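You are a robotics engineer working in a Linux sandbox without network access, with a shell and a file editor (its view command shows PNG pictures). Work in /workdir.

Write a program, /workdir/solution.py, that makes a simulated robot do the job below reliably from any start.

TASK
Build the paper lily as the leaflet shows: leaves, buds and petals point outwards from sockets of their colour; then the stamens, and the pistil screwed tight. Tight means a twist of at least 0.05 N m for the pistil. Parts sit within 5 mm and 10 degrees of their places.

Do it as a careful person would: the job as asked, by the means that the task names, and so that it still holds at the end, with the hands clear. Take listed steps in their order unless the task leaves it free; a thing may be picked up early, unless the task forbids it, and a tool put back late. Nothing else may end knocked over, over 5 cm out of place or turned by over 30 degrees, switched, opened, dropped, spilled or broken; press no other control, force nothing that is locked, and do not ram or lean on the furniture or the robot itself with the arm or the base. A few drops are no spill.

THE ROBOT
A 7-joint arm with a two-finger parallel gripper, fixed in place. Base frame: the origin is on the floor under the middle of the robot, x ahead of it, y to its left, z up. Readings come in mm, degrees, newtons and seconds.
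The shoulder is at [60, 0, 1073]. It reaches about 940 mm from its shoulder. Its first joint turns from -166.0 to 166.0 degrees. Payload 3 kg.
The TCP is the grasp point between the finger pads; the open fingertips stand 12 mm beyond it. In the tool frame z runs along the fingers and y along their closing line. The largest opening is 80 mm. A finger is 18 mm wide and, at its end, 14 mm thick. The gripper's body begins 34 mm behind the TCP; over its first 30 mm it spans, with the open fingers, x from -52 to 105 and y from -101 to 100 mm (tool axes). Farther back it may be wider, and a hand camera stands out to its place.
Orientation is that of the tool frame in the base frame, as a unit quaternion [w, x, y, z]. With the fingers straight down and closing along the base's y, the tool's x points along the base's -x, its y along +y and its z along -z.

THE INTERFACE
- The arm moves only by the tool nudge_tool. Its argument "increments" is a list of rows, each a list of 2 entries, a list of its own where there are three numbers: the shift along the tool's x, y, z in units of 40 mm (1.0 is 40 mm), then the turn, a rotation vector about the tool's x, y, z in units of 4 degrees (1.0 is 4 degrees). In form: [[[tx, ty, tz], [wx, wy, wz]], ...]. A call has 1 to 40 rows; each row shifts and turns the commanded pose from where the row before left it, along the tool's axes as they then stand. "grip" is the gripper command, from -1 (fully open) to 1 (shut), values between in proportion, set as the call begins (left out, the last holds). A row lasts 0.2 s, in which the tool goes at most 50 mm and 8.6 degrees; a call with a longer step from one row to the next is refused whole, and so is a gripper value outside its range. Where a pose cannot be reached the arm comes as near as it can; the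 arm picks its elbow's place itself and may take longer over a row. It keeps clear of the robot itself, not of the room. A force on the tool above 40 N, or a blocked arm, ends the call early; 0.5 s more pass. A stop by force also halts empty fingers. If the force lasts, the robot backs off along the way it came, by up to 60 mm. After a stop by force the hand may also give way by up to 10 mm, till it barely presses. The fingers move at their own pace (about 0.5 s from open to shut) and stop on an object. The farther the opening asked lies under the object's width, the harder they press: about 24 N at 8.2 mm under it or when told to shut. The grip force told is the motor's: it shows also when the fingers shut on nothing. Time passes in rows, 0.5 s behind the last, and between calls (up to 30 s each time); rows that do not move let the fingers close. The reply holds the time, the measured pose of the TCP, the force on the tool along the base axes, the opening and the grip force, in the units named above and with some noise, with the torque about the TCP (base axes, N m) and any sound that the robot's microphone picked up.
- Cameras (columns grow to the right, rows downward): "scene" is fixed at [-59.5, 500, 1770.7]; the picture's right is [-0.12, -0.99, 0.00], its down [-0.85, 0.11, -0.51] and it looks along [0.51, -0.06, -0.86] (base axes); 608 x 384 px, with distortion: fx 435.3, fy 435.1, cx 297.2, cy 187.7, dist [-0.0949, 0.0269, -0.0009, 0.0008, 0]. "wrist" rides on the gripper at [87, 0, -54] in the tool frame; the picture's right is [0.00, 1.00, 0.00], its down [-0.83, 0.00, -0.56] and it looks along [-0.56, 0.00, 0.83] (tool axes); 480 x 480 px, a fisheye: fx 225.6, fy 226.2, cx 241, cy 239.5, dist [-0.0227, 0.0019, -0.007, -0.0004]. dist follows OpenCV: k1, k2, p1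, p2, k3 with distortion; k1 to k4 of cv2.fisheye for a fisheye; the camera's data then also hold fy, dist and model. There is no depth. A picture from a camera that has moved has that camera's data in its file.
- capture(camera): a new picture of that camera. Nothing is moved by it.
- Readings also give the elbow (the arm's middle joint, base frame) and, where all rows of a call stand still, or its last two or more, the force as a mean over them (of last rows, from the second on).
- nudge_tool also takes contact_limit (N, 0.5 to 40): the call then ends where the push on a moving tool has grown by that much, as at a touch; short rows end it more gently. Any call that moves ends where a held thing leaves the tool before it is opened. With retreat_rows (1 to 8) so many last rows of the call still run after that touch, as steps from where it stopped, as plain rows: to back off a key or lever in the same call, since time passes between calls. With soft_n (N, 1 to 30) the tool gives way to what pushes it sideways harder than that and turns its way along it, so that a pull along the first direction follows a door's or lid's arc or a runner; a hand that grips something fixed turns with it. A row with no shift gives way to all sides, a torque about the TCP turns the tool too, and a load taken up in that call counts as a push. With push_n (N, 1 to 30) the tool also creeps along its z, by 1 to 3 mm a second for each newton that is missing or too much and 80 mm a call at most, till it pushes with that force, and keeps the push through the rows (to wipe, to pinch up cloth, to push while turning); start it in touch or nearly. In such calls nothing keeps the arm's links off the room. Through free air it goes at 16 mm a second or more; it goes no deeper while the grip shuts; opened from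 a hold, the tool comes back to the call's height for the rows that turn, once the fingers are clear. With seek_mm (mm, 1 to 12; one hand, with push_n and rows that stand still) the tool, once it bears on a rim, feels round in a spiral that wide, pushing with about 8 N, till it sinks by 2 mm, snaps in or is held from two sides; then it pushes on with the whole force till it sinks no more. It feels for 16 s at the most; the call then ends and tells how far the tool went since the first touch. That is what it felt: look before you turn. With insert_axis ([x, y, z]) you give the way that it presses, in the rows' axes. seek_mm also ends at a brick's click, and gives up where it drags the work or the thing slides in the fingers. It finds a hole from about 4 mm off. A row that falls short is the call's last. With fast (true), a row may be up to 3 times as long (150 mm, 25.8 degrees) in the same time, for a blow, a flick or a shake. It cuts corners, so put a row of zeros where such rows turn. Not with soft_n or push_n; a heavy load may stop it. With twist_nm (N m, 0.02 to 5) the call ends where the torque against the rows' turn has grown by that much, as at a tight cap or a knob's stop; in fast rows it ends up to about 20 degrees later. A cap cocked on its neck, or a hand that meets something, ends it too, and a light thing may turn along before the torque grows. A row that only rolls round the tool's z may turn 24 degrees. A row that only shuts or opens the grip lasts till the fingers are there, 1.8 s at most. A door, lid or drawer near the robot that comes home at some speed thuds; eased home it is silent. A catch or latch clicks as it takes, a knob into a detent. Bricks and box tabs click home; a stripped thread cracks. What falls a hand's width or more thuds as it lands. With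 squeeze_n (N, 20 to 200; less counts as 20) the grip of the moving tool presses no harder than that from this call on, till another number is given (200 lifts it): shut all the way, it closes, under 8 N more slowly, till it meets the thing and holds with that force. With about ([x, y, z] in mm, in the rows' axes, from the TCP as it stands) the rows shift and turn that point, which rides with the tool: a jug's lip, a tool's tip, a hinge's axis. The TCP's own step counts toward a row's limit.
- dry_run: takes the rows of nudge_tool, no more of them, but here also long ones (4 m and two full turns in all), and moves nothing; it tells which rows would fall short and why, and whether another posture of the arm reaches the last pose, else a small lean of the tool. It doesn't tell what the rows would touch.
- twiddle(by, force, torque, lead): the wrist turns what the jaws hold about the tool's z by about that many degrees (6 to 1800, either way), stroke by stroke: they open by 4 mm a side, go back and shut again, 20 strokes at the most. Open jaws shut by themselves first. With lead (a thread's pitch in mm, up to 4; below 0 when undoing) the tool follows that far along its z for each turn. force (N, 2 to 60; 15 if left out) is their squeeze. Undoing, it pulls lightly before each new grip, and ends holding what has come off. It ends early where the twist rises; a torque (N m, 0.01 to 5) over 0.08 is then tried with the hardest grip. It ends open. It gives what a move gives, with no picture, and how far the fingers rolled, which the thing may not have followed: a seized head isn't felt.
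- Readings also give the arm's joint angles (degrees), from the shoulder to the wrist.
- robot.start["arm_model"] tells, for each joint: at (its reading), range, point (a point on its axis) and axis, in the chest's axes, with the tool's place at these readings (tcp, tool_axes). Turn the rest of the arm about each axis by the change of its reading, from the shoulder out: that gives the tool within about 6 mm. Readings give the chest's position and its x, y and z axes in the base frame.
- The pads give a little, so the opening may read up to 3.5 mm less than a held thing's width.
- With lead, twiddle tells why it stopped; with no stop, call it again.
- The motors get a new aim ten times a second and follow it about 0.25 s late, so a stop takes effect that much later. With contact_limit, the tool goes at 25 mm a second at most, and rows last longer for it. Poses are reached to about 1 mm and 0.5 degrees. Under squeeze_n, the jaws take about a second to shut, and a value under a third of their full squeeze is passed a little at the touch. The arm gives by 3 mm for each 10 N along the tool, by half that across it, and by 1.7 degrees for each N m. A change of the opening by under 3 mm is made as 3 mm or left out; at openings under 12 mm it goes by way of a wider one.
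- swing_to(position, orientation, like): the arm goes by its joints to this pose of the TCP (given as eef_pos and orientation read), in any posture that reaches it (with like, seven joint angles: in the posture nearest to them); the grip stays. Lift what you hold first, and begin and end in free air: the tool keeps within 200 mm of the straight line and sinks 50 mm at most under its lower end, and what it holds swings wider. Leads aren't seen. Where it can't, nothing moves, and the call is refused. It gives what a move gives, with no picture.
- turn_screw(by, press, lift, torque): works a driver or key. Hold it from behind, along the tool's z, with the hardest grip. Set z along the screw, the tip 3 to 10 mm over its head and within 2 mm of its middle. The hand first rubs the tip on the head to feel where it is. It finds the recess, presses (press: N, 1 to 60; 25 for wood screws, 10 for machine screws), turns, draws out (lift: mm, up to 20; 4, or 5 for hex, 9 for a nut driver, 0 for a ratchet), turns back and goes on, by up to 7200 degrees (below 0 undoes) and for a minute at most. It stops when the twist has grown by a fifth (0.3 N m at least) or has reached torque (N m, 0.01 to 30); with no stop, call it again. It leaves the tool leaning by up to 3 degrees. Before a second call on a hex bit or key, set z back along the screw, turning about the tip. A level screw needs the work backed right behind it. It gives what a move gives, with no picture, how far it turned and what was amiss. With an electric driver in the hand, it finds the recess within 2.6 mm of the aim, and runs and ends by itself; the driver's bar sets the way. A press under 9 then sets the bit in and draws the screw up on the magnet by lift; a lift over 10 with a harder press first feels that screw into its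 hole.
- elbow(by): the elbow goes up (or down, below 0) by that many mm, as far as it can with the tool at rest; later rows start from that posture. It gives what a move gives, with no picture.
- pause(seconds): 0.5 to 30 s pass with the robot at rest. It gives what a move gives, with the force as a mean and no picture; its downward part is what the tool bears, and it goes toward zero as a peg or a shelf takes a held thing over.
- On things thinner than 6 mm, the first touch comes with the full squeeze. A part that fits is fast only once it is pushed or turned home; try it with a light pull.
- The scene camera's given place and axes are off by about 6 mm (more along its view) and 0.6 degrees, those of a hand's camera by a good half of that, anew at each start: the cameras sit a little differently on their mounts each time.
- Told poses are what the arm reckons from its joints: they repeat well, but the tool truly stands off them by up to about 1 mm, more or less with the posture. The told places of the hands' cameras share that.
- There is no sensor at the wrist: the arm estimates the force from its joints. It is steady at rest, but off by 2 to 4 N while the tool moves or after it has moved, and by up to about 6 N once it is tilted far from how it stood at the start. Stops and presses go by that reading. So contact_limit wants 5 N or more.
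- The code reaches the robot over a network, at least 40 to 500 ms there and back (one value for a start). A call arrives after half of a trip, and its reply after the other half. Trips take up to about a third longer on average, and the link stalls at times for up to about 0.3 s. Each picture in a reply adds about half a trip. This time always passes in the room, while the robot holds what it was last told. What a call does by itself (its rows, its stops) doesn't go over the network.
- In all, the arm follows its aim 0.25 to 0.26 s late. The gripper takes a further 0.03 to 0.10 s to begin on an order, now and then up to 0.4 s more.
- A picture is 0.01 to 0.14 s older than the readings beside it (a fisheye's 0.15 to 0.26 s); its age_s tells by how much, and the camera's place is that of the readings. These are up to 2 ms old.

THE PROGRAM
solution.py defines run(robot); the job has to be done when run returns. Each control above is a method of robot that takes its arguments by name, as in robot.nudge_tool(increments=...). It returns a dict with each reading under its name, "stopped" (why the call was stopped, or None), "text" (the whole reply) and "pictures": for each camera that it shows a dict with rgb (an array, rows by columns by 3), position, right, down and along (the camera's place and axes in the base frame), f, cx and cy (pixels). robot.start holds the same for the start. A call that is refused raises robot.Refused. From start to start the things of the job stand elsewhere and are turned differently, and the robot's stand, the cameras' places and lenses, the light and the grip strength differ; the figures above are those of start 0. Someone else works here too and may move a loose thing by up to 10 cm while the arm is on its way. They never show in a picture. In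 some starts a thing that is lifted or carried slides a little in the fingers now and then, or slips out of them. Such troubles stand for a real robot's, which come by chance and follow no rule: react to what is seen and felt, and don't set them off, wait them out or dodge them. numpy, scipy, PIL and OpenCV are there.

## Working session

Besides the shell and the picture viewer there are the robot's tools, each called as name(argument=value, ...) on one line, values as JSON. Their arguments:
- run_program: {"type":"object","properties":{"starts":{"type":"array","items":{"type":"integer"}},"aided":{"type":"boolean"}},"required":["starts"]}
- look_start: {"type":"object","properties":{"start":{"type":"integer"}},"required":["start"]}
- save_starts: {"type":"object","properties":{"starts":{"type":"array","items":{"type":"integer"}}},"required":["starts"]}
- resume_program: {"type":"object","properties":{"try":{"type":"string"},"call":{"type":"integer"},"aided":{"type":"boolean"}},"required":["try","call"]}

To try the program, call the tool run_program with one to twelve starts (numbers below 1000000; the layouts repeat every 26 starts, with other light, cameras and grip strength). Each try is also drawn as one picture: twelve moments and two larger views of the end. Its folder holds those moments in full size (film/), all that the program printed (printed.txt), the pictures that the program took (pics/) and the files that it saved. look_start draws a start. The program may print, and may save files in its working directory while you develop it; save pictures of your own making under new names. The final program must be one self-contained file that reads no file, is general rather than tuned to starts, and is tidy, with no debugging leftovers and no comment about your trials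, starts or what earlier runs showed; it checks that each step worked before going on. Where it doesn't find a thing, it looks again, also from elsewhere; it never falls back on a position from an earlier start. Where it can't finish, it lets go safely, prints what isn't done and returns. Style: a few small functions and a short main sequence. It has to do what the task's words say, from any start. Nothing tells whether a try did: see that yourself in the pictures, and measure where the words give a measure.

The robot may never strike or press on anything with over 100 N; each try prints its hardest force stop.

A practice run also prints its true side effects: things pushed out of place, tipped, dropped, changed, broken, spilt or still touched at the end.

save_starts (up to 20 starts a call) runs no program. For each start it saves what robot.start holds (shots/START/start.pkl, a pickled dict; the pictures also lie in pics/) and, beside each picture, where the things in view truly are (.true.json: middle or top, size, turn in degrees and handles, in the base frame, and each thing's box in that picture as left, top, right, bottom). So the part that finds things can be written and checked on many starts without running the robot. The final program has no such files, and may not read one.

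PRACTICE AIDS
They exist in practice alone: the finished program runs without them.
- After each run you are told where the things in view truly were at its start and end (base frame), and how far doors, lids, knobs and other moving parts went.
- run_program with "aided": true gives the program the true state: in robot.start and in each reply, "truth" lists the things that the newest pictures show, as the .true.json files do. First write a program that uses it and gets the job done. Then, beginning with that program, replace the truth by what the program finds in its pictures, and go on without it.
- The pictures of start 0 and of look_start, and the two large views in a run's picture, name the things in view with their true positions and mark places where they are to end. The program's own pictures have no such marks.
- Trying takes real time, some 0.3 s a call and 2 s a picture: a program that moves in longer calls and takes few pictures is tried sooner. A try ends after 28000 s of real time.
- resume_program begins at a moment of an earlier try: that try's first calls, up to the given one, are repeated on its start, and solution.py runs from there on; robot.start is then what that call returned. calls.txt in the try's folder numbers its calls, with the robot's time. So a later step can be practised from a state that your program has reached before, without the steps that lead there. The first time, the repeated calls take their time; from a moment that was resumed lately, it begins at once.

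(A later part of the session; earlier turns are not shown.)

```bash
cd /workdir; cat src/p6_moves.py
```

```text
# ---------------------------------------------------------------- getting about

def raised(tool, height):
    """A tool pose at another height, drawn in or pushed out as far as the arm's reach asks for."""
    tool = shift(0, 0, height - tool[2, 3]) @ tool
    outward = heading(azimuth(tool[:3, 3] - SHOULDER))
    while tool[2, 3] > 950 and stretch(tool) > 705:
        tool = shift(-5 * outward) @ tool
    while stretch(tool) < 255:
        tool = shift(5 * outward) @ tool
    return tool


def crossing(arm, goal, height):
    """Tool poses across the table at a height, turning as the joints do, and the joint angles on the way."""
    start, end = raised(arm.aim, height), raised(goal, height)
    here, there = arm.joints.solve(start, arm.angles), arm.joints.solve(end, arm.joints.solve(goal))
    if here is None or there is None:
        return [], []
    count = int(max(apart(start, end)[0] / 40, abs(there - here).max() / 7)) + 2
    angles = np.linspace(here, there, count)
    arc = np.linspace(*((radius(pose[:3, 3]), azimuth(pose[:3, 3] - SHOULDER)) for pose in (start, end)), count)
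    poses = [placed(pose, (*SHOULDER[:2], height) + reach * heading(side))
             for pose, (reach, side) in zip(arm.joints.forward(angles)[0], arc)]
    return [start, *poses[1:-1], end], angles


def swing_over(arm, goal, angles):
    """Changes the arm's posture high over the table; by way of a plain one, if it cannot be done at once."""
    arm.glide(raised(arm.aim, goal[2, 3]))
    try:
        arm.swing(goal, angles)
    except Trouble:
        side = azimuth(arm.aim[:3, 3] - SHOULDER)
        plain = placed(downward(side), SHOULDER + 500 * heading(side) + 30 * Z)
        arm.swing(plain, arm.joints.solve(plain))
        arm.swing(goal, angles)


def travel(arm, scene, goal):
    """Moves the hand up, across and down to a pose, keeping as low as there is room."""
    cloud = thinned(scene.cloud(), 8)
    obstacles = cKDTree(cloud)

    def clear(tool, angles):
        load = apply(tool @ arm.held.pose, arm.held.shape.corners) if arm.held else tool[None, :3, 3]
        return (slack(tool, arm.opening, cloud) >= 15 and forearm_clear(arm.joints, angles, cloud)
                and load[:, 2].min() > TABLE + 15 and obstacles.query(load)[0].min() > 18)
    for height in np.arange(max(arm.aim[2, 3], goal[2, 3]), 1200, 25):
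        path, angles = crossing(arm, goal, height)
        if path and all(map(clear, path, angles)):
            break
    else:
        raise Trouble("no free way for the hand")
    if height > arm.aim[2, 3] + 1:
        arm.go(path[0], step=30)
    if arm.glide(*path[1:]) or arm.joints.solve(goal, arm.angles) is None:
        swing_over(arm, raised(goal, max(height, 1000)), angles[-1])
    if apart(arm.aim, goal)[0] > 1:
        arm.go(goal, step=30)


def within_reach(arm, tool, cloud):
    angles = arm.joints.solve(tool, margin=5) if 270 < stretch(tool) < 712 else None
    return angles is not None and forearm_clear(arm.joints, angles, cloud)


def look_at(arm, scene, spot, side, offset):
    """A view of a spot from above, with the camera off it by an offset and on about the given side of the hand."""
    cloud = thinned(scene.cloud(), 8)
    offset = offset - np.clip(radius(spot + offset) - 860, 0, 150) * heading(azimuth(spot - SHOULDER))
    for height, swivel, lean in product(range(160, 440, 40), (0, 40, -40, 90, -90, 180), (15, 30, 0, 45)):
        tool = downward(side + swivel, lean)
        tool = placed(tool, spot + offset + height * Z - tool[:3, :3] @ arm.camera.mount[:3, 3])
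        if stretch(tool) < 700 and slack(tool, arm.opening, cloud, 25) >= 25 and within_reach(arm, tool, cloud):
            travel(arm, scene, tool)
            return arm.look()
    raise Trouble("no place to look from")


def look_around(arm, scene, spot):
    """Views of a spot from four sides."""
    sides = azimuth(spot - SHOULDER) + np.array([-20, -100, -180, -265])
    return [look_at(arm, scene, spot + 90 * Z, side, 75 * heading(side)) for side in sides]


def sweep(arm, scene):
    """Views of the whole table."""
    views = []
    for reach, side in ((510, 100), (510, 73), (510, 45), (510, 17), (510, -10),
                        (720, -8), (720, 18), (720, 45), (720, 72), (720, 98)):
        travel(arm, scene, placed(downward(side - 8, 25), SHOULDER + reach * heading(side) - 13 * Z))
        views.append(arm.look())
    return views


# ---------------------------------------------------------------- keeping track of things

def gather(scene, views, area):
    """Adds the parts within an area that are not accounted for."""
    leaflet = scene.furniture[0]
    for view in views:
        view.blot(view.visible, [LEAFLET.skin], leaflet.pose)
        for thing in (scene.stand, *scene.loose, *scene.mounted):
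            view.blot(view.unexplained, thing.shape.pieces, thing.pose)
    area = area & footprint(FLOOR_PLAN[scene.top], 30) & ~footprint(leaflet.skin, 5)
    for shape in MARKS:
        count = scene.missing(shape) - len(scene.spare(shape))
        scene.loose += find_parts(shape, count, views, area) if count else []


def survey(arm, scene):
    """Finds everything on the table, and how the camera sits on the hand."""
    views = sweep(arm, scene)
    calibrate(arm.camera, views)
    scene.top, leaflet, boards = find_furniture(views)
    scene.furniture, scene.loose = [leaflet, *boards], []
    scene.stand = Thing(STAND, find_stand(STAND, views, scene.top & ~footprint(leaflet.skin, 5))[0])
    gather(scene, views, True)
    scene.furniture += [holder for board in boards for holder in find_holders(views, board)]
    calibrate(arm.camera, locate_stand(arm, scene), scene.stand)


def locate_stand(arm, scene):
    """Measures the stand from four sides, and follows it if it has moved. Returns the views."""
    for _ in range(3):
        spot = scene.stand.pose[:3, 3]
        views = look_around(arm, scene, spot)
        pose, quality = track(scene.flower(), scene.stand.pose, views, (2, 2, 0.3, 0.03, 0.03, 2))
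        if quality < 0.5:
            pose, quality = max((pose, quality), find_stand(scene.flower(), views, footprint(spot[None], 160)),
                                key=lambda fit: fit[1])
        if quality > 0.3:
            scene.move_stand(pose)
            if np.linalg.norm(pose[:3, 3] - spot) < 15:
                return views
    raise Trouble("the stand is not to be seen")


def settled(pose):
    """A part's pose with the peg's end on the table or on a board, if it is nearly there."""
    height = apply(pose, PEG[0])[:, 2].min() - TABLE
    return shift(0, 0, round(height, -1) - height) @ pose if height < 15 and pose[2, 2] > 0 else pose


def inspect(arm, scene, part):
    """Measures a loose part from close by and returns the views. If it is not there, it is sought nearby."""
    side = azimuth(part.middle - SHOULDER)
    views = [look_at(arm, scene, part.middle, side, offset * heading(side + 90)) for offset in (-55, 55)]
    views = [view.behind([scene.stand, *scene.mounted], part.skin[:, 2].max()) for view in views]
    scene.follow_boards(views, part.middle)
    pose, quality = track(part.shape, part.pose, views, part.doubt)
    quality -= absurdity(part.shape, pose)
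    if quality < 0.6:
        found = search(part.shape, apply(pose, MARKS[part.shape][0]), views)
        pose, quality = found if found[1] > quality + 0.1 else (pose, quality)
    if quality > 0.4:
        part.pose = settled(pose) if part.shape in RESTING else pose
        return views
    seek(arm, scene, part)
    raise Trouble(f"the {part.shape.name} is not where it was")


def seek(arm, scene, part):
    """Forgets a part, and looks for what lies about its last place."""
    scene.loose.remove(part)
    gather(scene, look_around(arm, scene, part.middle), footprint(part.middle[None], 170))


def see_held(arm):
    """Measures how the part sits in the fingers. Returns the view past it, and how well the part showed."""
    view, part = arm.look(), arm.held
    pose, doubt = arm.grasp, np.repeat([0.6, 2.0], 3)
    if arm.opening < 8.6 and abs(pose[1, 1]) > 0.7:  # a collar that is pressed flat can only move along the pads
        pose = twisted(pose, np.r_[-pose[1, 3] * Y, np.degrees(np.cross(pose[:3, 1], Y)) * np.sign(pose[1, 1])])
        doubt[[1, 3, 5]] /= 5
    found, quality = track(part.shape, pose, [view], doubt, view.tool)
    if quality > 0.3:
        part.pose = found
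        if (apart(pose, found) > (1.5, 4)).any():
            arm.grasp = found
    return view.behind([Thing(part.shape, view.tool @ part.pose)]), quality


# ---------------------------------------------------------------- handling parts

def pick(arm, scene, part, grip, views):
    """Brings the fingers round a part, and takes it."""
    arm.open(grip.opening)
    travel(arm, scene, part.pose @ grip.tool @ shift(0, 0, -HOVER))
    view = arm.look().behind([scene.stand, *scene.mounted], part.skin[:, 2].max())
    pose, quality = refine(part.shape, part.pose, [view], (2, 4))
    if quality < 0.3 or np.linalg.norm(apply(pose - part.pose, part.shape.middle)) > 7:
        raise Trouble(f"the {part.shape.name} is not under the fingers")
    part.pose = refine(part.shape, part.pose, views + [view], part.doubt, (4, 3, 2, 1.5))[0]
    arm.settle(part.pose @ grip.tool @ shift(0, 0, -14))
    arm.glide(part.pose @ grip.tool, step=3, contact_limit=8)
    part.doubt = LYING
    if apart(arm.pose, part.pose @ grip.tool)[0] > 3:
        raise Trouble(f"the fingers meet something on the way to the {part.shape.name}")
    take_hold(arm, scene, part, grip, view)


def take_hold(arm, scene, part, grip, before):
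    """Shuts the fingers on a part, lifts it and looks at how it sits."""
    arm.shut(20 if part.shape in (BUD, STAMENS) else 25)
    if abs(arm.opening - grip.width) > 4:
        arm.open(grip.opening + 4)
        raise Trouble(f"the fingers missed the {part.shape.name}")
    scene.loose.remove(part)
    arm.held, place, plugged = part, part.pose, part.plugged
    arm.grasp = part.pose = inverse(arm.pose) @ place
    if plugged:  # a peg that leans in its socket would jam
        peg = place @ shift(-8 * Z)
        arm.go(placed(turn(Z, azimuth(peg[:3, 0])), peg[:3, 3]) @ inverse(peg) @ arm.aim, step=1.5, rest=1)
    arm.go(shift(0, 0, 20) @ arm.aim, step=3 if plugged else 5)
    arm.go(shift(0, 0, 20) @ arm.aim, step=15)
    after, quality = see_held(arm)
    if plugged and place[2, 3] < TABLE + 30 and not board_stayed(scene, before, after):
        arm.glide(shift(0, 0, -40) @ arm.aim, step=2)
        let_go(arm, scene, place)
        raise Trouble(f"the {part.shape.name} sticks in its holder")
    if quality < 0.3:
        raise Trouble(f"the {part.shape.name} sits badly in the fingers")
    arm.grasp = part.pose


def board_stayed(scene, before, after):
    """Whether the board under the hand shows in its place in the second of two views, too."""
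    board = min(scene.boards, key=lambda board: apart(board.pose, after.tool)[0])
    first, second = (refine(BOARD, board.pose, [view], FLAT)[1] for view in (before, after))
    return second > 0.35 * first


def held_grip(arm):
    return Grip(inverse(arm.held.pose), arm.opening + 0.5, 0)


def give_up(arm, scene, pose):
    """Counts the held part as loose again, in the pose in which it is expected to end."""
    part, arm.held = arm.held, None
    part.pose = pose
    scene.loose.append(part)
    return part


def let_go(arm, scene, pose):
    """Opens the fingers a little and backs away along them."""
    give_up(arm, scene, pose)
    arm.open(max(arm.opening + RELEASE + 0.5, 13))
    arm.go(arm.aim @ shift(0, 0, -HOVER), step=8)


def check_holder(arm, scene, site):
    """Measures the holder of a site from above, and forgets it if it does not show as an empty one."""
    holder, spot = site.socket, site.pose[:3, 3]
    view = look_at(arm, scene, spot, azimuth(spot - SHOULDER), 0 * Z)
    pose, quality = refine(HOLDER, holder.pose, [view], (3, 3, 0.1, 0.01, 0.01, 0.01), (5, 3, 2, 1.5))
    if quality < 0.18:
        scene.furniture.remove(holder)
        raise Trouble("the holder is not where it was")
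    holder.pose, site.pose = pose, placed(site.pose, pose[:3, 3])


def aim_at(arm, scene, site, lead):
    """Brings the held part over its socket and measures both there. Returns where the part has to go."""
    base = site.socket
    pose, seat = base.pose, inverse(base.pose) @ site.pose
    travel(arm, scene, shift(0, 0, lead + 60) @ site.pose @ held_grip(arm).tool)
    views = [see_held(arm)[0]]
    if base is scene.stand:
        pose, quality = track(scene.flower(), pose, views, (1.5, 1.5, 0.2, 0.02, 0.02, 1))
        if quality < 0.3:
            raise Trouble("the stand is not where it was")
    arm.settle(shift(0, 0, lead + 11) @ pose @ seat @ held_grip(arm).tool)
    views = [view.behind(scene.mounted) for view in (*views, see_held(arm)[0])]
    pose = refine(base.shape, pose, views, (1, 1, 0.4, 0.02, 0.02, 0.7), (4, 3, 2, 1.5))[0]
    if base is scene.stand:
        scene.move_stand(shift(0, 0, base.pose[2, 3] - pose[2, 3]) @ pose)
    return pose @ seat


def insert(arm, scene, site):
    """Lowers the held part into a socket or on to the stud, and lets it go if it went in.

    The rim slopes, so the height at which a try is stopped tells how far off the middle it was.
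    """
    lead = LEADS.get(site.shape, 11)
    seat, grasp, width = aim_at(arm, scene, site, lead), arm.held.pose, arm.opening
    force = 9 if site.shape in LEADS or width < 9 else 6.5
    spots = np.mgrid[-4:4.1:0.25, -4:4.1:0.25].reshape(2, -1).T
    odds = np.exp(-((spots - (1.0 * (site.shape is LEAF and site.socket is scene.stand), 0)) ** 2).sum(1) / 4)
    for _ in range(12):
        grip, spot = held_grip(arm), spots[odds.argmax()]
        if site.gap(grip) == np.inf or apart(grasp, arm.held.pose)[1] > 10:
            break
        tool, last = seat @ shift(spot, 0) @ grip.tool, max(site.gap(grip) - 1.5, 0)
        arm.settle(shift(0, 0, lead + 3) @ tool)
        arm.glide(shift(0, 0, max(last, lead - 6.5)) @ tool, step=1, contact_limit=force, rest=1)
        see_held(arm)
        offset = difference(seat, arm.pose @ arm.held.pose)
        if offset[2] < lead - 3.7 and np.linalg.norm(offset[:2]) < 4 and abs(arm.opening - width) < 1:
            arm.glide(shift(0, 0, last - offset[2]) @ arm.aim, step=1.5, contact_limit=6, rest=1)
            arm.held.doubt = SOCKETED
            return let_go(arm, scene, seat)
        miss = abs(spots - (spot + offset[:2] @ seat[:2, :2]) / 2).max(1)
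        odds *= (miss > 0.8) * (0.1 + np.exp(-0.5 * (lead - 3.3 + np.minimum(miss, 3.6) - offset[2]) ** 2))
        arm.go(shift(0, 0, lead + 3 - offset[2]) @ arm.aim, step=5)
    arm.go(shift(0, 0, 25) @ arm.aim, step=8)
    see_held(arm)


def lay(arm, scene, site):
    """Sets the held part on the table."""
    travel(arm, scene, shift(0, 0, 40) @ site.pose @ held_grip(arm).tool)
    see_held(arm)
    tool = shift(0, 0, min(site.gap(held_grip(arm)), 25)) @ site.pose @ held_grip(arm).tool
    arm.settle(shift(0, 0, 4) @ tool)
    arm.glide(shift(0, 0, -0.5) @ tool, step=1.5, contact_limit=8, rest=1)
    let_go(arm, scene, site.end.pose)


def put(arm, scene, sites):
    """Puts the held part at the first of some sites that takes it, or else anywhere on the table."""
    rests = scene.rests(Thing(arm.held.shape, placed(downward(0) @ arm.held.pose, arm.pose[:3, 3])))
    grip = held_grip(arm)
    for site in chain(sites, rests):
        if site.put(grip) < np.inf and site.reachable(grip):
            (insert if site.socket else lay)(arm, scene, site)
            if not arm.held:
                return
            grip = held_grip(arm)
    raise Trouble(f"there is no place for the {arm.held.shape.name}")


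def free_way(scene, part, yaw):
    """The shift that brings a part most into the open and within reach; best along its length, so it does not roll."""
    cloud, skin = scene.cloud(part), thinned(part.skin, 4)
    obstacles = cKDTree(cloud[cloud[:, 2] > skin[:, 2].min() + 3])
    inland = ndimage.distance_transform_edt(scene.top) * CELL

    def room(way):
        return min(obstacles.query(skin + way, distance_upper_bound=50)[0].min(), 50)

    def merit(way):
        end = part.middle + way
        blocked = min(room(way * share) for share in np.linspace(0.15, 1, 7)) < min(room(0), 5) - 1
        return (room(way) + min(inland[cell_of(end)], 70) + 0.5 * min(np.linalg.norm(end - scene.stand.pose[:3, 3]), 230)
                - 0.6 * max(abs(radius(end) - 580) - 130, 0) - 0.05 * np.linalg.norm(way)
                - 0.25 * abs(way @ heading(yaw + 90)) - 200 * blocked)
    return max((length * heading(yaw + angle) for length in (30, 60, 90) for angle in range(0, 360, 20)), key=merit)


def drag(arm, scene, part):
    """Draws a part that no grip fits into the open, with the shut fingertips resting lightly on it."""
    if tilt(part.pose) < 10:
        raise Trouble(f"the {part.shape.name} stands where the hand cannot take it")
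    yaw = azimuth(part.pose[:3, 2 if part.shape is PISTIL else 0])
    way, cloud, skin = free_way(scene, part, yaw), thinned(scene.cloud(part), 3), part.skin
    for offset, lean, swivel in product((0, 15, -15, 30, -30), (0, 20, 35, 45), (0, 40, -40, 90, -90)):
        under = skin[np.linalg.norm((skin - part.middle - offset * heading(yaw))[:, :2], axis=1) < 8]
        if len(under):
            tool = downward(azimuth(part.middle - SHOULDER) + swivel, lean)
            tool = placed(tool, np.r_[under[:, :2].mean(0), under[:, 2].max()]) @ shift(0, 0, -12)
            if all(slack(shift(share * way) @ tool, 0, cloud) > 0 for share in (0, 0.33, 0.67, 1)) and all(
                    within_reach(arm, shift(move) @ tool, cloud) for move in (0 * Z, way)):
                break
    else:
        raise Trouble(f"the {part.shape.name} is out of reach")
    arm.open(0)
    travel(arm, scene, shift(0, 0, 30) @ tool)
    arm.glide(shift(0, 0, -slack(tool, 0, np.zeros((1, 3)), 25)) @ tool, step=1.5, contact_limit=5)
    press = {"push_n": 6.5, "insert_axis": (-tool[2, :3]).tolist()}
    arm.glide(arm.aim, rest=8, **press)
    arm.glide(shift(way) @ arm.aim, step=2.5, **press)
    arm.go(shift(0, 0, 30) @ arm.aim, step=10)
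    arm.open(30)
    part.pose = shift(0.8 * way) @ part.pose
    seek(arm, scene, part)


def carry(arm, scene, part, views, move, seats=()):
    """Makes a planned move with a part; without a plan, the part is drawn to where there will be one."""
    if not move.grip:
        return drag(arm, scene, part)
    if move.target.socket in scene.furniture:
        check_holder(arm, scene, move.target)
    part.barred.append(move.grip)
    pick(arm, scene, part, move.grip, views)
    put(arm, scene, [move.target, *seats])
    part.barred.clear()
```

```bash
cd /workdir; cat src/p2_vision.py; cat dev/tail.py; cat sm lg
```

```text
# ---------------------------------------------------------------- pictures

# Typical values of log(blue / green) and log(red / green) under white light.
HUES = {"table": [(0.11, -0.13), (0.0, -0.13)], "white": [(0, 0), (-0.08, 0.04)],
        "wood": [(-0.2, 0.05), (-0.22, 0.16), (-0.38, 0.2)], "yellow": [(-0.5, 0.03), (-0.7, 0.1)],
        "green": [(-0.55, -0.4), (-0.3, -0.3)], "lime": [(-0.38, -0.13), (-0.22, -0.12)],
        "pink": [(0.11, 0.11), (0.18, 0.35), (0, 0.25)], "red": [(0.22, 0.7), (0, 0.6)],
        "orange": [(-0.42, 0.45), (-0.25, 0.35)]}
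# How far each hue speaks for a colour.
COLOURS = {"table": {"table": 1}, "wood": {"wood": 1}, "stone": {"white": 1}, "crimson": {"red": 1},
           "orange": {"orange": 1, "pink": 0.8, "red": 0.6, "wood": 0.3}, "green": {"green": 1, "lime": 0.8}, "lime": {"lime": 1, "green": 0.9, "yellow": 0.4},
           "yellow": {"yellow": 1, "lime": 0.4}, "pink": {"pink": 1, "white": 0.5},
           "red": {"red": 1, "pink": 0.6, "white": 0.35}, "blush": {"pink": 1, "red": -2}}


@lru_cache
def palette(colour):
    """How much each chroma looks like a colour, as a table."""
    chromas = np.moveaxis(np.mgrid[-64:64, -64:64], 0, -1) / 50
    nearness = {name: sum(np.exp(-((chromas - hue) ** 2).sum(-1) / 0.007) for hue in hues)
                for name, hues in HUES.items()}
    likeness = sum(share * nearness[name] for name, share in COLOURS[colour].items()) / sum(nearness.values())
    return likeness.astype(np.float32)


def lookup(layer, pixels):
    flat = np.float32(pixels).reshape(-1, pixels.shape[-2], 2)
    return cv2.remap(layer, flat, None, cv2.INTER_LINEAR).reshape(pixels.shape[:-1] + layer.shape[2:])


class Camera:
    """The fisheye on the wrist."""
    NEAREST = 21  # it shows nothing that is closer

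    def __init__(self, picture, tool):
        self.focus, self.centre = np.array([[picture["f"], picture["fy"]], [picture["cx"], picture["cy"]]])
        self.lens = [*picture["dist"][::-1], 1]
        told = shift(picture["position"])
        told[:3, :3] = Rotation.from_matrix(np.c_[picture["right"], picture["down"], picture["along"]]).as_matrix()
        self.mount = inverse(tool) @ told
        white = np.median(picture["rgb"][420:460, 200:280], axis=(0, 1))  # the gripper's body
        self.gain = np.float32(white[1] / white)
        rows, columns = np.indices(picture["rgb"].shape[:2])
        self.open = np.float32(np.hypot(columns - self.centre[0], rows - self.centre[1]) < self.focus[0])

    def pixels(self, points):
        """Where points in the camera's frame show."""
        across = np.hypot(points[..., 0], points[..., 1]) + 1e-9
        angle = np.minimum(np.arctan2(across, points[..., 2]), 1.5)
        return points[..., :2] * (angle * np.polyval(self.lens, angle ** 2) / across)[..., None] * self.focus + self.centre

    def outline(self, shape, pose):
        """Points on the borders between a shape's colours: their places on it, normals and colours."""
        pixels = self.pixels(apply(pose, shape.corners))
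        fine = (pixels - pixels.min(0) + 4) * 3
        drawing = np.zeros(np.int32(fine.max(0)[::-1] + 13), np.uint8)
        sides, first = [], 0
        for index, piece in enumerate(shape.pieces):
            hull = first + cv2.convexHull(np.float32(fine[first:first + len(piece)]), returnPoints=False)[:, 0]
            cv2.fillConvexPoly(drawing, np.int32(fine[hull] * 16), int(shape.groups[index]), 8, 4)
            sides.append(np.c_[hull, np.roll(hull, -1), np.full(len(hull), index)])
            first += len(piece)
        starts, ends, owners = np.vstack(sides).T
        runs = fine[ends] - fine[starts]
        lengths = np.linalg.norm(runs, axis=1) + 1e-9
        marks = np.arange(1, lengths.sum(), 5)
        side = np.searchsorted(np.cumsum(lengths), marks)
        share = (1 - (np.cumsum(lengths)[side] - marks) / lengths[side])[:, None]
        normals = runs[side, ::-1] * (1, -1) / lengths[side, None]
        probes = np.int32(fine[starts[side]] + runs[side] * share + np.multiply.outer([-3, -1, 2, 6], normals) + 0.5)
        inside = drawing[probes[..., 1], probes[..., 0]] == shape.groups[owners[side]]
        points = shape.corners[starts[side]] * (1 - share) + shape.corners[ends[side]] * share
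        keep = inside[0] & inside[1] & ~inside[2] & ~inside[3] & (apply(pose, points)[:, 2] > self.NEAREST)
        return points[keep], normals[keep], shape.colours[owners[side]][keep]


class View:
    """A picture with the pose of the tool that took it."""

    def __init__(self, camera, rgb, tool, opening):
        self.camera, self.tool, self.opening = camera, tool, opening
        image = rgb * camera.gain
        self.image = np.where(rgb > 250, np.maximum(image, image[..., 1:2]), image)
        logs = np.log(cv2.GaussianBlur(self.image, (0, 0), 0.7) + 12)
        self.chroma = np.uint8(np.clip((logs[..., [2, 0]] - logs[..., 1:2]) * 50 + 64.5, 0, 127))
        self.layers = {"dark": np.clip((160 - self.image.mean(-1)) / 120, 0, 1)}
        self.unexplained = camera.open.copy()

    @cached_property
    def visible(self):
        mask = self.camera.open.copy()
        self.blot(mask, screen(self.opening), self.tool)
        return mask

    def pose(self, mount=None):
        return self.tool @ (self.camera.mount if mount is None else mount)

    def pixels(self, points):
        return self.camera.pixels(apply(inverse(self.pose()), points))

    def blot(self, mask, pieces, pose):
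        """Clears what these pieces cover in a mask."""
        for piece in pieces:
            hull = cv2.convexHull(np.int32(self.pixels(apply(pose, piece)) + 0.5))
            cv2.fillConvexPoly(mask, hull, 0)
            cv2.polylines(mask, [hull], True, 0, 2)

    def behind(self, things, height=0):
        """This view without what some things cover, as far as they lie above a height."""
        view = copy(self)
        view.visible = self.visible.copy()
        for thing in things:
            pieces = [piece for piece in thing.shape.pieces if apply(thing.pose, piece)[:, 2].mean() > height]
            view.blot(view.visible, pieces, thing.pose)
        return view

    def layer(self, colour):
        if colour not in self.layers:
            self.layers[colour] = palette(colour)[self.chroma[..., 0], self.chroma[..., 1]]
        return self.layers[colour]

    def edges(self, shape, pose, reach):
        """For points on a shape's outline, the edge within reach: points, normals, edge pixels and weights."""
        points, normals, colours = self.camera.outline(shape, pose)
        pixels = self.camera.pixels(apply(pose, points))
        seen = self.camera.open if shape.name == "pads" else self.visible
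        keep = lookup(seen, np.r_[pixels, [[0, 0]]])[:-1] > 0.99
        points, normals, colours, pixels = points[keep], normals[keep], colours[keep], pixels[keep]
        if not len(points):
            return points, normals, pixels, np.zeros(0)
        steps = np.arange(-reach - 2.5, reach + 2.6, 0.5)
        lines = pixels[:, None] + normals[:, None] * steps[:, None]
        image, likeness = lookup(self.image, lines), np.zeros(lines.shape[:2])
        for colour in set(colours):
            likeness[colours == colour] = lookup(self.layer(colour), lines[colours == colour])
        slope = np.linalg.norm(image[:, 6:-4] - image[:, 4:-6], axis=2)
        drop = np.clip((likeness[:, :-10] + likeness[:, 2:-8] - likeness[:, 8:-2] - likeness[:, 10:]) / 1.2, 0.02, 1)
        merit = slope * drop * np.exp(-0.5 * (steps[5:-5] / reach) ** 2)
        rows, best = np.arange(len(points)), merit.argmax(1)
        for _ in range(2):
            best = np.clip(best, 1, slope.shape[1] - 2)
            before, top, after = (slope[rows, best + step] for step in (-1, 0, 1))
            offset = steps[5:-5][best] + np.clip((before - after) / np.minimum(before - 2 * top + after, -1e-6) / 4, -1, 1)
            best = best + np.argmax([before, top, after], 0) - 1
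        return points, normals, pixels + normals * offset[:, None], np.clip(merit.max(1) / 10, 0, 1)


# ---------------------------------------------------------------- fitting shapes to pictures

def align(scene, doubt, reaches):
    """Finds the unknowns with which the outlines lie on the edges, and the share of outline that does.

    scene(unknowns) lists (view, shape, pose in the camera); doubt tells how far each unknown may be from 0.
    """
    unknowns = np.zeros(len(doubt))
    for reach in reaches:
        found = [view.edges(shape, pose, reach) for view, shape, pose in scene(unknowns)]
        sure = np.concatenate([weights for *_, weights in found])
        share = np.concatenate([np.full(len(weights), 25 / max(len(weights), 25)) for *_, weights in found])

        def misses(values):
            return np.concatenate([((view.camera.pixels(apply(pose, points)) - targets) * normals).sum(1)
                                   for (view, _, pose), (points, normals, targets, _) in zip(scene(values), found)])

        miss = misses(unknowns)
        slopes = np.transpose([misses(unknowns + step) - miss for step in np.diag(doubt) / 1000]) * 1000
        change, noise = np.zeros(len(doubt)), 0.25 * reach
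        for _ in range(4):
            weighted = slopes.T * sure * share / (noise ** 2 + (miss + slopes @ change) ** 2)
            change = -np.linalg.solve(weighted @ slopes + np.eye(len(doubt)), weighted @ miss + unknowns / doubt)
        unknowns = unknowns + change * doubt
    return unknowns, (sure / (1 + misses(unknowns) ** 4)).sum() / max(len(sure), 30)


def refine(shape, pose, views, doubt=(6, 10), reaches=(6, 4, 3, 2, 1.5), frame=np.eye(4)):
    """The pose near a given one that fits the views best, and how well it does."""
    def scene(twist):
        return [(view, shape, inverse(view.pose()) @ frame @ twisted(pose, twist)) for view in views]
    twist, quality = align(scene, np.repeat(doubt, 6 // len(doubt)), reaches)
    return twisted(pose, twist), quality


def track(shape, pose, views, doubt, frame=np.eye(4)):
    """The fit close to a known pose, unless one farther off is clearly better."""
    near = refine(shape, pose, views, doubt, (5, 3, 2, 1.5), frame)
    far = refine(shape, pose, views, np.multiply(doubt, 6), (16, 12, 8, 5, 3, 2, 1.5), frame)
    return far if far[1] > max(1.3 * near[1], 0.4) else near


def calibrate(camera, views, stand=None):
    """Finds how the camera really sits, from the pads and, if given, from the stand."""
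    mount = camera.mount

    def scene(unknowns):
        moved = twisted(mount, unknowns[:6])
        seen = [(view, pads(view.opening), inverse(moved)) for view in views[:3]]
        return seen + [(view, STAND, inverse(view.pose(moved)) @ twisted(stand.pose, unknowns[6:]))
                       for view in views if stand]
    reaches = (5, 3, 2, 1.5, 1.5) if stand else (16, 12, 8, 5, 3, 2, 1.5)
    unknowns, _ = align(scene, np.r_[4, 4, 4, 0.4, 0.4, 0.4, 4, 4, 1, 0.2, 0.2, 5], reaches)
    camera.mount = twisted(mount, unknowns[:6])
    if stand:
        stand.pose = twisted(stand.pose, unknowns[6:])


def agreement(shape, poses, views):
    """For many poses, the share of a shape that shows in its own colours, less the share that does not."""
    points, normals, colours = shape.probes
    total = 0
    for view in views:
        local = inverse(view.pose()) @ poses
        spots = points @ local[:, :3, :3].transpose(0, 2, 1) + local[:, None, :3, 3]
        pixels = view.camera.pixels(spots)
        facing = abs(np.einsum("pnd,pd->pn", normals @ local[:, :3, :3].transpose(0, 2, 1), spots[:, 0]))
        area = facing / np.linalg.norm(spots[:, :1], axis=2) * lookup(view.visible, pixels)
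        for colour in set(colours):
            own = colours == colour
            total += (area[:, own] * (2 * lookup(view.layer(colour), pixels[:, own]) - 0.8)).sum(1)
    return total / len(views)


# What gives each part away: a patch's place on it, colour and size, and the heights at which it may be.
MARKS = {RED: ((50, 0, 22), "crimson", 12, (12, 24, 40)), PINK: ((50, 0, 18), "blush", 12, (12, 24, 40)),
         LEAF: ((54, 0, 18), "green", 12, (12, 24, 40)), BUD: ((55, 0, 24), "yellow", 8, (9, 20, 32, 45)),
         PISTIL: ((0, 0, 60), "lime", 3, (8, 17, 60, 70)), STAMENS: ((0, 0, 9), "lime", 3, (9, 18))}


def absurdity(shape, pose):
    """How much it speaks against a fit that it lies in the table."""
    return max(0, TABLE - 5 - apply(pose, shape.corners)[:, 2].min()) / 20


def search(shape, spot, views):
    """The best pose of a part whose mark lies about a spot, in any attitude, and how well it fits."""
    random, from_mark = np.random.default_rng(0), shift(np.negative(MARKS[shape][0]))
    attitudes = list(product(range(0, 360, 15), (-15, 15), range(0, 360, 30)))
    poses = np.tile(shift(spot), (len(attitudes), 1, 1))
    poses[:, :3, :3] = Rotation.from_euler("ZYX", attitudes, degrees=True).as_matrix()
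    poses = poses[np.argsort(-agreement(shape, poses @ from_mark, views))[:40]]
    for size in np.geomspace(1, 0.2, 9):
        trials = np.repeat(poses, 12, 0)
        noise = random.normal(size=(len(trials), 6)) * size * (np.arange(len(trials)) % 12 > 0)[:, None]
        trials[:, :3, :3] = Rotation.from_rotvec(noise[:, 3:] * 0.2).as_matrix() @ trials[:, :3, :3]
        trials[:, :3, 3] += noise[:, :3] * 4
        scores = agreement(shape, trials @ from_mark, views).reshape(-1, 12)
        poses = trials.reshape(-1, 12, 4, 4)[np.arange(len(scores)), scores.argmax(1)]
    starts = []
    for pose in poses[np.argsort(-scores.max(1))]:
        if len(starts) < 5 and all(apart(pose, other)[1] > 20 for other in starts):
            starts.append(pose)
    if shape in (STAMENS, PISTIL):
        starts += [shift(spot) @ turn(Z, yaw) for yaw in (0, 20, 40)]
    poses, qualities = zip(*(refine(shape, pose @ from_mark, views, reaches=(4, 3, 2, 1.5)) for pose in starts))
    qualities = np.subtract(qualities, [absurdity(shape, pose) for pose in poses])
    best = np.argmax(qualities + agreement(shape, np.array(poses), views))
    return poses[best], qualities[best]


# ---------------------------------------------------------------- the table from above

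CELL = 4
FLOOR_PLAN = np.moveaxis(np.mgrid[-200:1150:CELL, -450:1100:CELL, 0:1][..., 0], 0, -1).astype(float)


def plan_view(views, height, *colours):
    """Maps of how much the views agree on each colour at a height above the table."""
    totals, weights = 0, 1e-12
    for view in views:
        points = apply(inverse(view.pose()), FLOOR_PLAN + (TABLE + height) * Z)
        pixels = view.camera.pixels(points)
        weight = lookup(view.visible, pixels) / (points ** 2).sum(-1) ** 1.5
        totals = totals + weight * [lookup(view.layer(colour) * view.unexplained, pixels) for colour in colours]
        weights = weights + weight
    return totals / weights


def cell_of(points):
    cells = np.int32((points - FLOOR_PLAN[0, 0])[..., :2] / CELL + 0.5)
    return tuple(np.clip(cells, 0, np.subtract(FLOOR_PLAN.shape[:2], 1)).T)


def footprint(points, margin):
    """The cells under the hull of some points, widened by a margin."""
    cells = np.zeros(FLOOR_PLAN.shape[:2], np.uint8)
    cv2.fillConvexPoly(cells, cv2.convexHull(np.int32((points - FLOOR_PLAN[0, 0])[:, 1::-1] / CELL + 0.5)), 1)
    if margin < 0:
        return ndimage.distance_transform_edt(cells) * CELL > -margin
    return ndimage.distance_transform_edt(1 - cells) * CELL <= margin


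def peak(values):
    return np.unravel_index(values.argmax(), values.shape)


def scan(shape, contrast, yaws):
    """The flat pose in which a shape's rim has most contrast inside and least outside."""
    best, centre = [], np.array([70, 70])
    for yaw in yaws:
        corners = apply(turn(Z, yaw), shape.corners) + FLOOR_PLAN[tuple(centre)]
        inner, body, outer = (1.0 * footprint(corners, margin)[:141, :141] for margin in (-16, 0, 16))
        scores = cv2.filter2D(contrast, -1, 2 * body - inner - outer, borderType=cv2.BORDER_CONSTANT)
        best.append((scores.max(), yaw, peak(scores)))
    _, yaw, cell = max(best)
    return shift(FLOOR_PLAN[cell] + TABLE * Z) @ turn(Z, yaw)


def nearest(views, spot, count=4):
    """The views that show a spot best."""
    def remoteness(view):
        hidden = 1 - lookup(view.visible, view.pixels(spot + box((-25, -25, 0), (25, 25, 0)))).mean()
        return np.linalg.norm(view.pose()[:3, 3] - spot) + 500 * hidden
    return sorted(views, key=remoteness)[:count]


def find_furniture(views):
    """The table top as a map, the leaflet and the boards."""
    table, white = plan_view(views, 0, "table", "stone")
    labels, _ = ndimage.label(ndimage.binary_opening(table > 0.6, iterations=3))
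    top = footprint(FLOOR_PLAN[labels == np.bincount(labels[labels > 0]).argmax()], 0)
    leaflet, boards = Thing(LEAFLET, scan(LEAFLET, (white - table) * top, range(0, 180, 3))), []
    table, wood = plan_view(views, 10, "table", "wood")
    for _ in range(2):
        pose = scan(BOARD, (wood - table) * top, range(0, 180, 3))
        boards.append(Thing(BOARD, refine(BOARD, pose, nearest(views, pose[:3, 3]), FLAT)[0]))
        wood[footprint(boards[-1].skin, 0)] = 0
    return top, leaflet, boards


def find_stand(flower, views, area):
    """The pose of the stand, with all that is mounted on it, and how well it fits."""
    table, wood = plan_view(views, 22, "table", "wood")
    pose = scan(STAND, (1 - 2 * table - wood) * area, [0])
    close = nearest(views, pose[:3, 3])
    fits = [refine(flower, pose @ turn(Z, yaw), close, (4, 4, 1, 0.1, 0.1, 15)) for yaw in range(0, 360, 30)]
    return max(fits, key=lambda fit: fit[1])


def find_holders(views, board):
    """The empty wooden sockets on a board, by their dark holes."""
    dark = plan_view(views, 20, "dark")[0]
    contrast = (dark - ndimage.median_filter(dark, 7)) * footprint(board.skin, -14)
    peaks = (contrast == ndimage.maximum_filter(contrast, 7)) & (contrast > 0.22)
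    fits = [refine(HOLDER, placed(board.pose, spot + (TABLE + 24.1) * Z), nearest(views, spot + TABLE * Z),
                   (3, 3, 0.5, 0.01, 0.01, 0.01), (3, 2, 1.5)) for spot in FLOOR_PLAN[peaks]]
    return [Thing(HOLDER, pose) for pose, quality in fits if quality > 0.24]


def find_parts(shape, count, views, area):
    """Up to so many loose parts of one shape within an area of the map."""
    _, colour, size, heights = MARKS[shape]
    votes = np.array([ndimage.gaussian_filter(plan_view(views, height, colour)[0] * area, size / CELL)
                      for height in heights])
    fits = []
    for _ in range(count + 4):
        level, *cell = peak(votes)
        if votes[level][tuple(cell)] < 0.08 or sum(quality > 0.75 for _, quality in fits) == count:
            break
        spot = FLOOR_PLAN[tuple(cell)] + (TABLE + heights[level]) * Z
        pose, quality = search(shape, spot, nearest(views, spot))
        votes[:, footprint(spot[None], 2 * size + 8)] = 0
        if quality > 0.4 and all(np.linalg.norm(apply(pose - other, shape.middle)) > 15 for other, _ in fits):
            fits.append((pose, quality))
            votes[:, footprint(apply(pose, shape.corners), 8)] = 0
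    parts = [Thing(shape, pose) for pose, _ in sorted(fits, key=lambda fit: -fit[1])[:count]]
    for view, part in product(views, parts):
        view.blot(view.unexplained, shape.pieces, part.pose)
    return parts


# ======== development hooks (not part of the final program)
import pickle as _pk, time as _time, traceback as _tb, sys as _sys
_L = open('log.txt', 'w'); _V = []; _F = []; _S = {'n': 0, 'arm': None, 'depth': 0, 'scene': None}; _t0 = _time.process_time()
def _eul(p): return ' '.join('%.1f' % v for v in np.r_[p[:3, 3], Rotation.from_matrix(p[:3, :3]).as_euler('ZYX', degrees=True)])
def _v(a): return ' '.join('%.1f' % v for v in np.ravel(a))
def _log(*a):
    print('c%d' % _S['n'], '  ' * _S['depth'], *a, file=_L, flush=True)
def _desc(g, sh):
    e = Rotation.from_matrix(((turn(Y, 17.7) if sh is BUD else np.eye(4)) @ g.tool @ turn(X, 180))[:3, :3]).as_euler('XYZ', degrees=True)
    return 'r%.0fl%.0f%s' % (e[0], e[1], 'i' if abs(e[2]) > 90 else 'o')
_call = Arm.call
def _c(self, control, **k):
    _S['n'] += 1; _S['arm'] = self
    r = _call(self, control, **k)
    snd = [l for l in self.reading['text'].split('\n') if 'sound' in l.lower() or 'heard' in l.lower()]
    if snd: _log('SOUND', snd)
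    if r or 'squeeze_n' in k or control != 'nudge_tool':
        _log(control, {a: b for a, b in k.items() if a in ('contact_limit', 'squeeze_n', 'by')}, 'op %.1f g%.0f' % (self.opening, self.reading['gripper_force']), 'F', _v(self.reading['contact_force']), (r or '')[:90] if control != 'twiddle' else (r, _v(self.pose[:3, 3]), self.reading['text'][:300]))
    return r
Arm.call = _c
_look = Arm.look
def _l(self):
    v = _look(self); _S['n'] += 1; v.n = len(_V)
    _V.append(dict(rgb=v.rgb, tool=v.tool, opening=v.opening, mount=self.camera.mount, call=_S['n'], angles=self.angles)); return v
Arm.look = _l
_vi = View.__init__
def _i(self, camera, rgb, tool, opening): _vi(self, camera, rgb, tool, opening); self.rgb = rgb
View.__init__ = _i
_refine = refine
def refine(shape, pose, views, doubt=(6, 10), reaches=(6, 4, 3, 2, 1.5), frame=np.eye(4)):
    p, q = _refine(shape, pose, views, doubt, reaches, frame); who = _sys._getframe(1)
    while who.f_code.co_name.startswith('<'): who = who.f_back
    who = who.f_code.co_name
    if who not in ('search', 'find_holders', 'find_stand', 'find_furniture', 'track'): _fit(who, shape, pose, p, q, views, frame)
    _S['q'] = _S.get('q', [])[-1:] + [q]
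    return p, q
def _fit(who, shape, pose, p, q, views, frame, extra=''):
    _log('f%d' % len(_F), who, shape.name, 'v', *[v.n for v in views], 'q %.2f' % q + extra, 'd', _v(difference(pose, p)))
    _F.append((shape.name, frame @ pose, frame @ p, [v.n for v in views], q, who))
_track = track
def track(shape, pose, views, doubt, frame=np.eye(4)):
    p, q = _track(shape, pose, views, doubt, frame)
    _fit(_sys._getframe(1).f_code.co_name, shape, pose, p, q, views, frame, ' (%.2f %.2f)' % tuple(_S['q'])); return p, q
_search = search
def search(shape, spot, views):
    p, q = _search(shape, spot, views); _fit('search', shape, shift(spot), p, q, views, np.eye(4)); return p, q
def _wrap(name, before=None, after=None):
    f = globals().get(name)
    if f is None: return
    def g(*a, **k):
        if before: _log(name, before(*a, **k))
        _S['depth'] += 1
        try: r = f(*a, **k)
        finally: _S['depth'] -= 1
        if after: _log(name, '->', after(r, *a, **k))
        return r
    globals()[name] = g
_ti = Trouble.__init__
def _tr(self, *a): _ti(self, *a); _log('TROUBLE', *a); _S.setdefault('tr', []).append('c%d %s' % (_S['n'], str(a[0])[:60]))
Trouble.__init__ = _tr
def _site(s): return '%s(%s)' % (s.socket.shape.name[:5] if s.socket else 'table%d' % s.cost, _eul(s.pose))
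def _snap(scene):
    if scene.stand: _S.setdefault('scenes', []).append((_S['n'], [(k, t.shape.name, t.pose.copy()) for k in ('furniture', 'loose', 'mounted') for t in getattr(scene, k)] + [('stand', 'stand', scene.stand.pose.copy())], scene.top))
    return ''
_wrap('advance', lambda arm, sc, sh: '=== %s m%d cpu%d' % (sh.name, len(sc.mounted), _time.process_time() - _t0) + _snap(sc))
_wrap('inspect', None, lambda r, arm, sc, p: p.shape.name + ' ' + _eul(p.pose) + ' r%d low %.1f' % (radius(p.middle), p.skin[:, 2].min() - TABLE) + _snap(sc))
_wrap('carry', lambda arm, sc, p, v, m, *a: 'none' if not m.grip else '%.1f %s %s gap %.1f' % (m.cost, _desc(m.grip, p.shape), _site(m.target), m.target.gap(m.grip)))
_glide = Arm.glide
def _g(self, *goals, **k):
    r = _glide(self, *goals, **k)
    if r == 'the arm fell short' or 'push_n' in k: _log('PUSH' if 'push_n' in k else 'SHORT', _v(difference(goals[-1], self.pose)), 'z %.1f' % (self.pose[2, 3] - TABLE), 'F', _v(self.reading['contact_force']), 'st %d' % stretch(goals[-1]), *([self.angles.round().astype(int), self.reading['text'][:160].replace('\n', '|')] if r else []))
    return r
Arm.glide = _g
_wrap('take_hold', None, lambda r, arm, sc, p, g, v: 'held-plan ' + _v(difference(inverse(g.tool), arm.held.pose)))
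_wrap('insert', lambda arm, sc, s: _site(s) + ' gap %.1f' % s.gap(held_grip(arm)) + _snap(sc))
_wrap('let_go', lambda arm, sc, p: 'off ' + _v(difference(np.eye(4), inverse(p) @ arm.pose @ arm.held.pose)))
_wrap('lay', lambda arm, sc, s, *a: _site(s))
for _n in ('free_hand', 'swing_over', 'seek', 'drag', 'clear', 'shift_stand', 'tighten', 'gather'): _wrap(_n, lambda *a: '')
_wrap('free_way', None, lambda r, *a: _v(r))
_wrap('locate_stand', None, lambda r, arm, sc: _eul(sc.stand.pose))
_wrap('survey', None, lambda r, arm, sc, *a: 'stand %s r%d loose %d' % (_eul(sc.stand.pose), radius(sc.stand.pose[:3, 3]), len(sc.loose)) + _snap(sc))
_si = Scene.__init__
def _s(self, *a): _si(self, *a); _S['scene'] = self
Scene.__init__ = _s
_run = run
def run(robot):
    try: _run(robot)
    except Exception: _log(_tb.format_exc()); print(_tb.format_exc()[-400:])
    sc = _S['scene']; _snap(sc)
    print('mounted', len(sc.mounted), 'calls', _S['n'], 'cpu %d' % (_time.process_time() - _t0), 'troubles', len(_S.get('tr', [])), _S.get('tr', [])[:4])
    _pk.dump(dict(views=_V, fits=_F, scenes=_S['scenes'], start=dict(robot.start)), open('dump.pkl', 'wb'))
#!/bin/bash
# sm run from to : summary
W=${W:-120} ./lg $1 $2 $3 "carry|regrip|held-plan|TROUBLE|let_go|inspect ->|===|cl[0-9]|swing|drag|free_way| lay |insert|SOUND|SHORT|PUSH${4:+|$4}" | sed 's/ petal//; s/take_hold -> //; s/ -0\.0/ 0/g; s/ 0\.0/ 0/g; s/\([0-9][0-9]\)\.[0-9]/\1/g; s/advance === //; s/inspect -> /@/'
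#!/bin/bash
# lg run from to [pattern]
awk -v a=$2 -v b=$3 '{n=substr($1,2)+0} n>=a && n<=b' /workdir/runs/$1/log.txt | sed 's/  */ /g; s/: the force on the tool changed.*//; s/nudge_tool //; s/{.contact_limit.: \([0-9]*\)}/cl\1/; s/{.squeeze_n.: \([0-9]*\)}/sq\1/' | grep -E "${4:-.}" | cut -c1-${W:-140}
```

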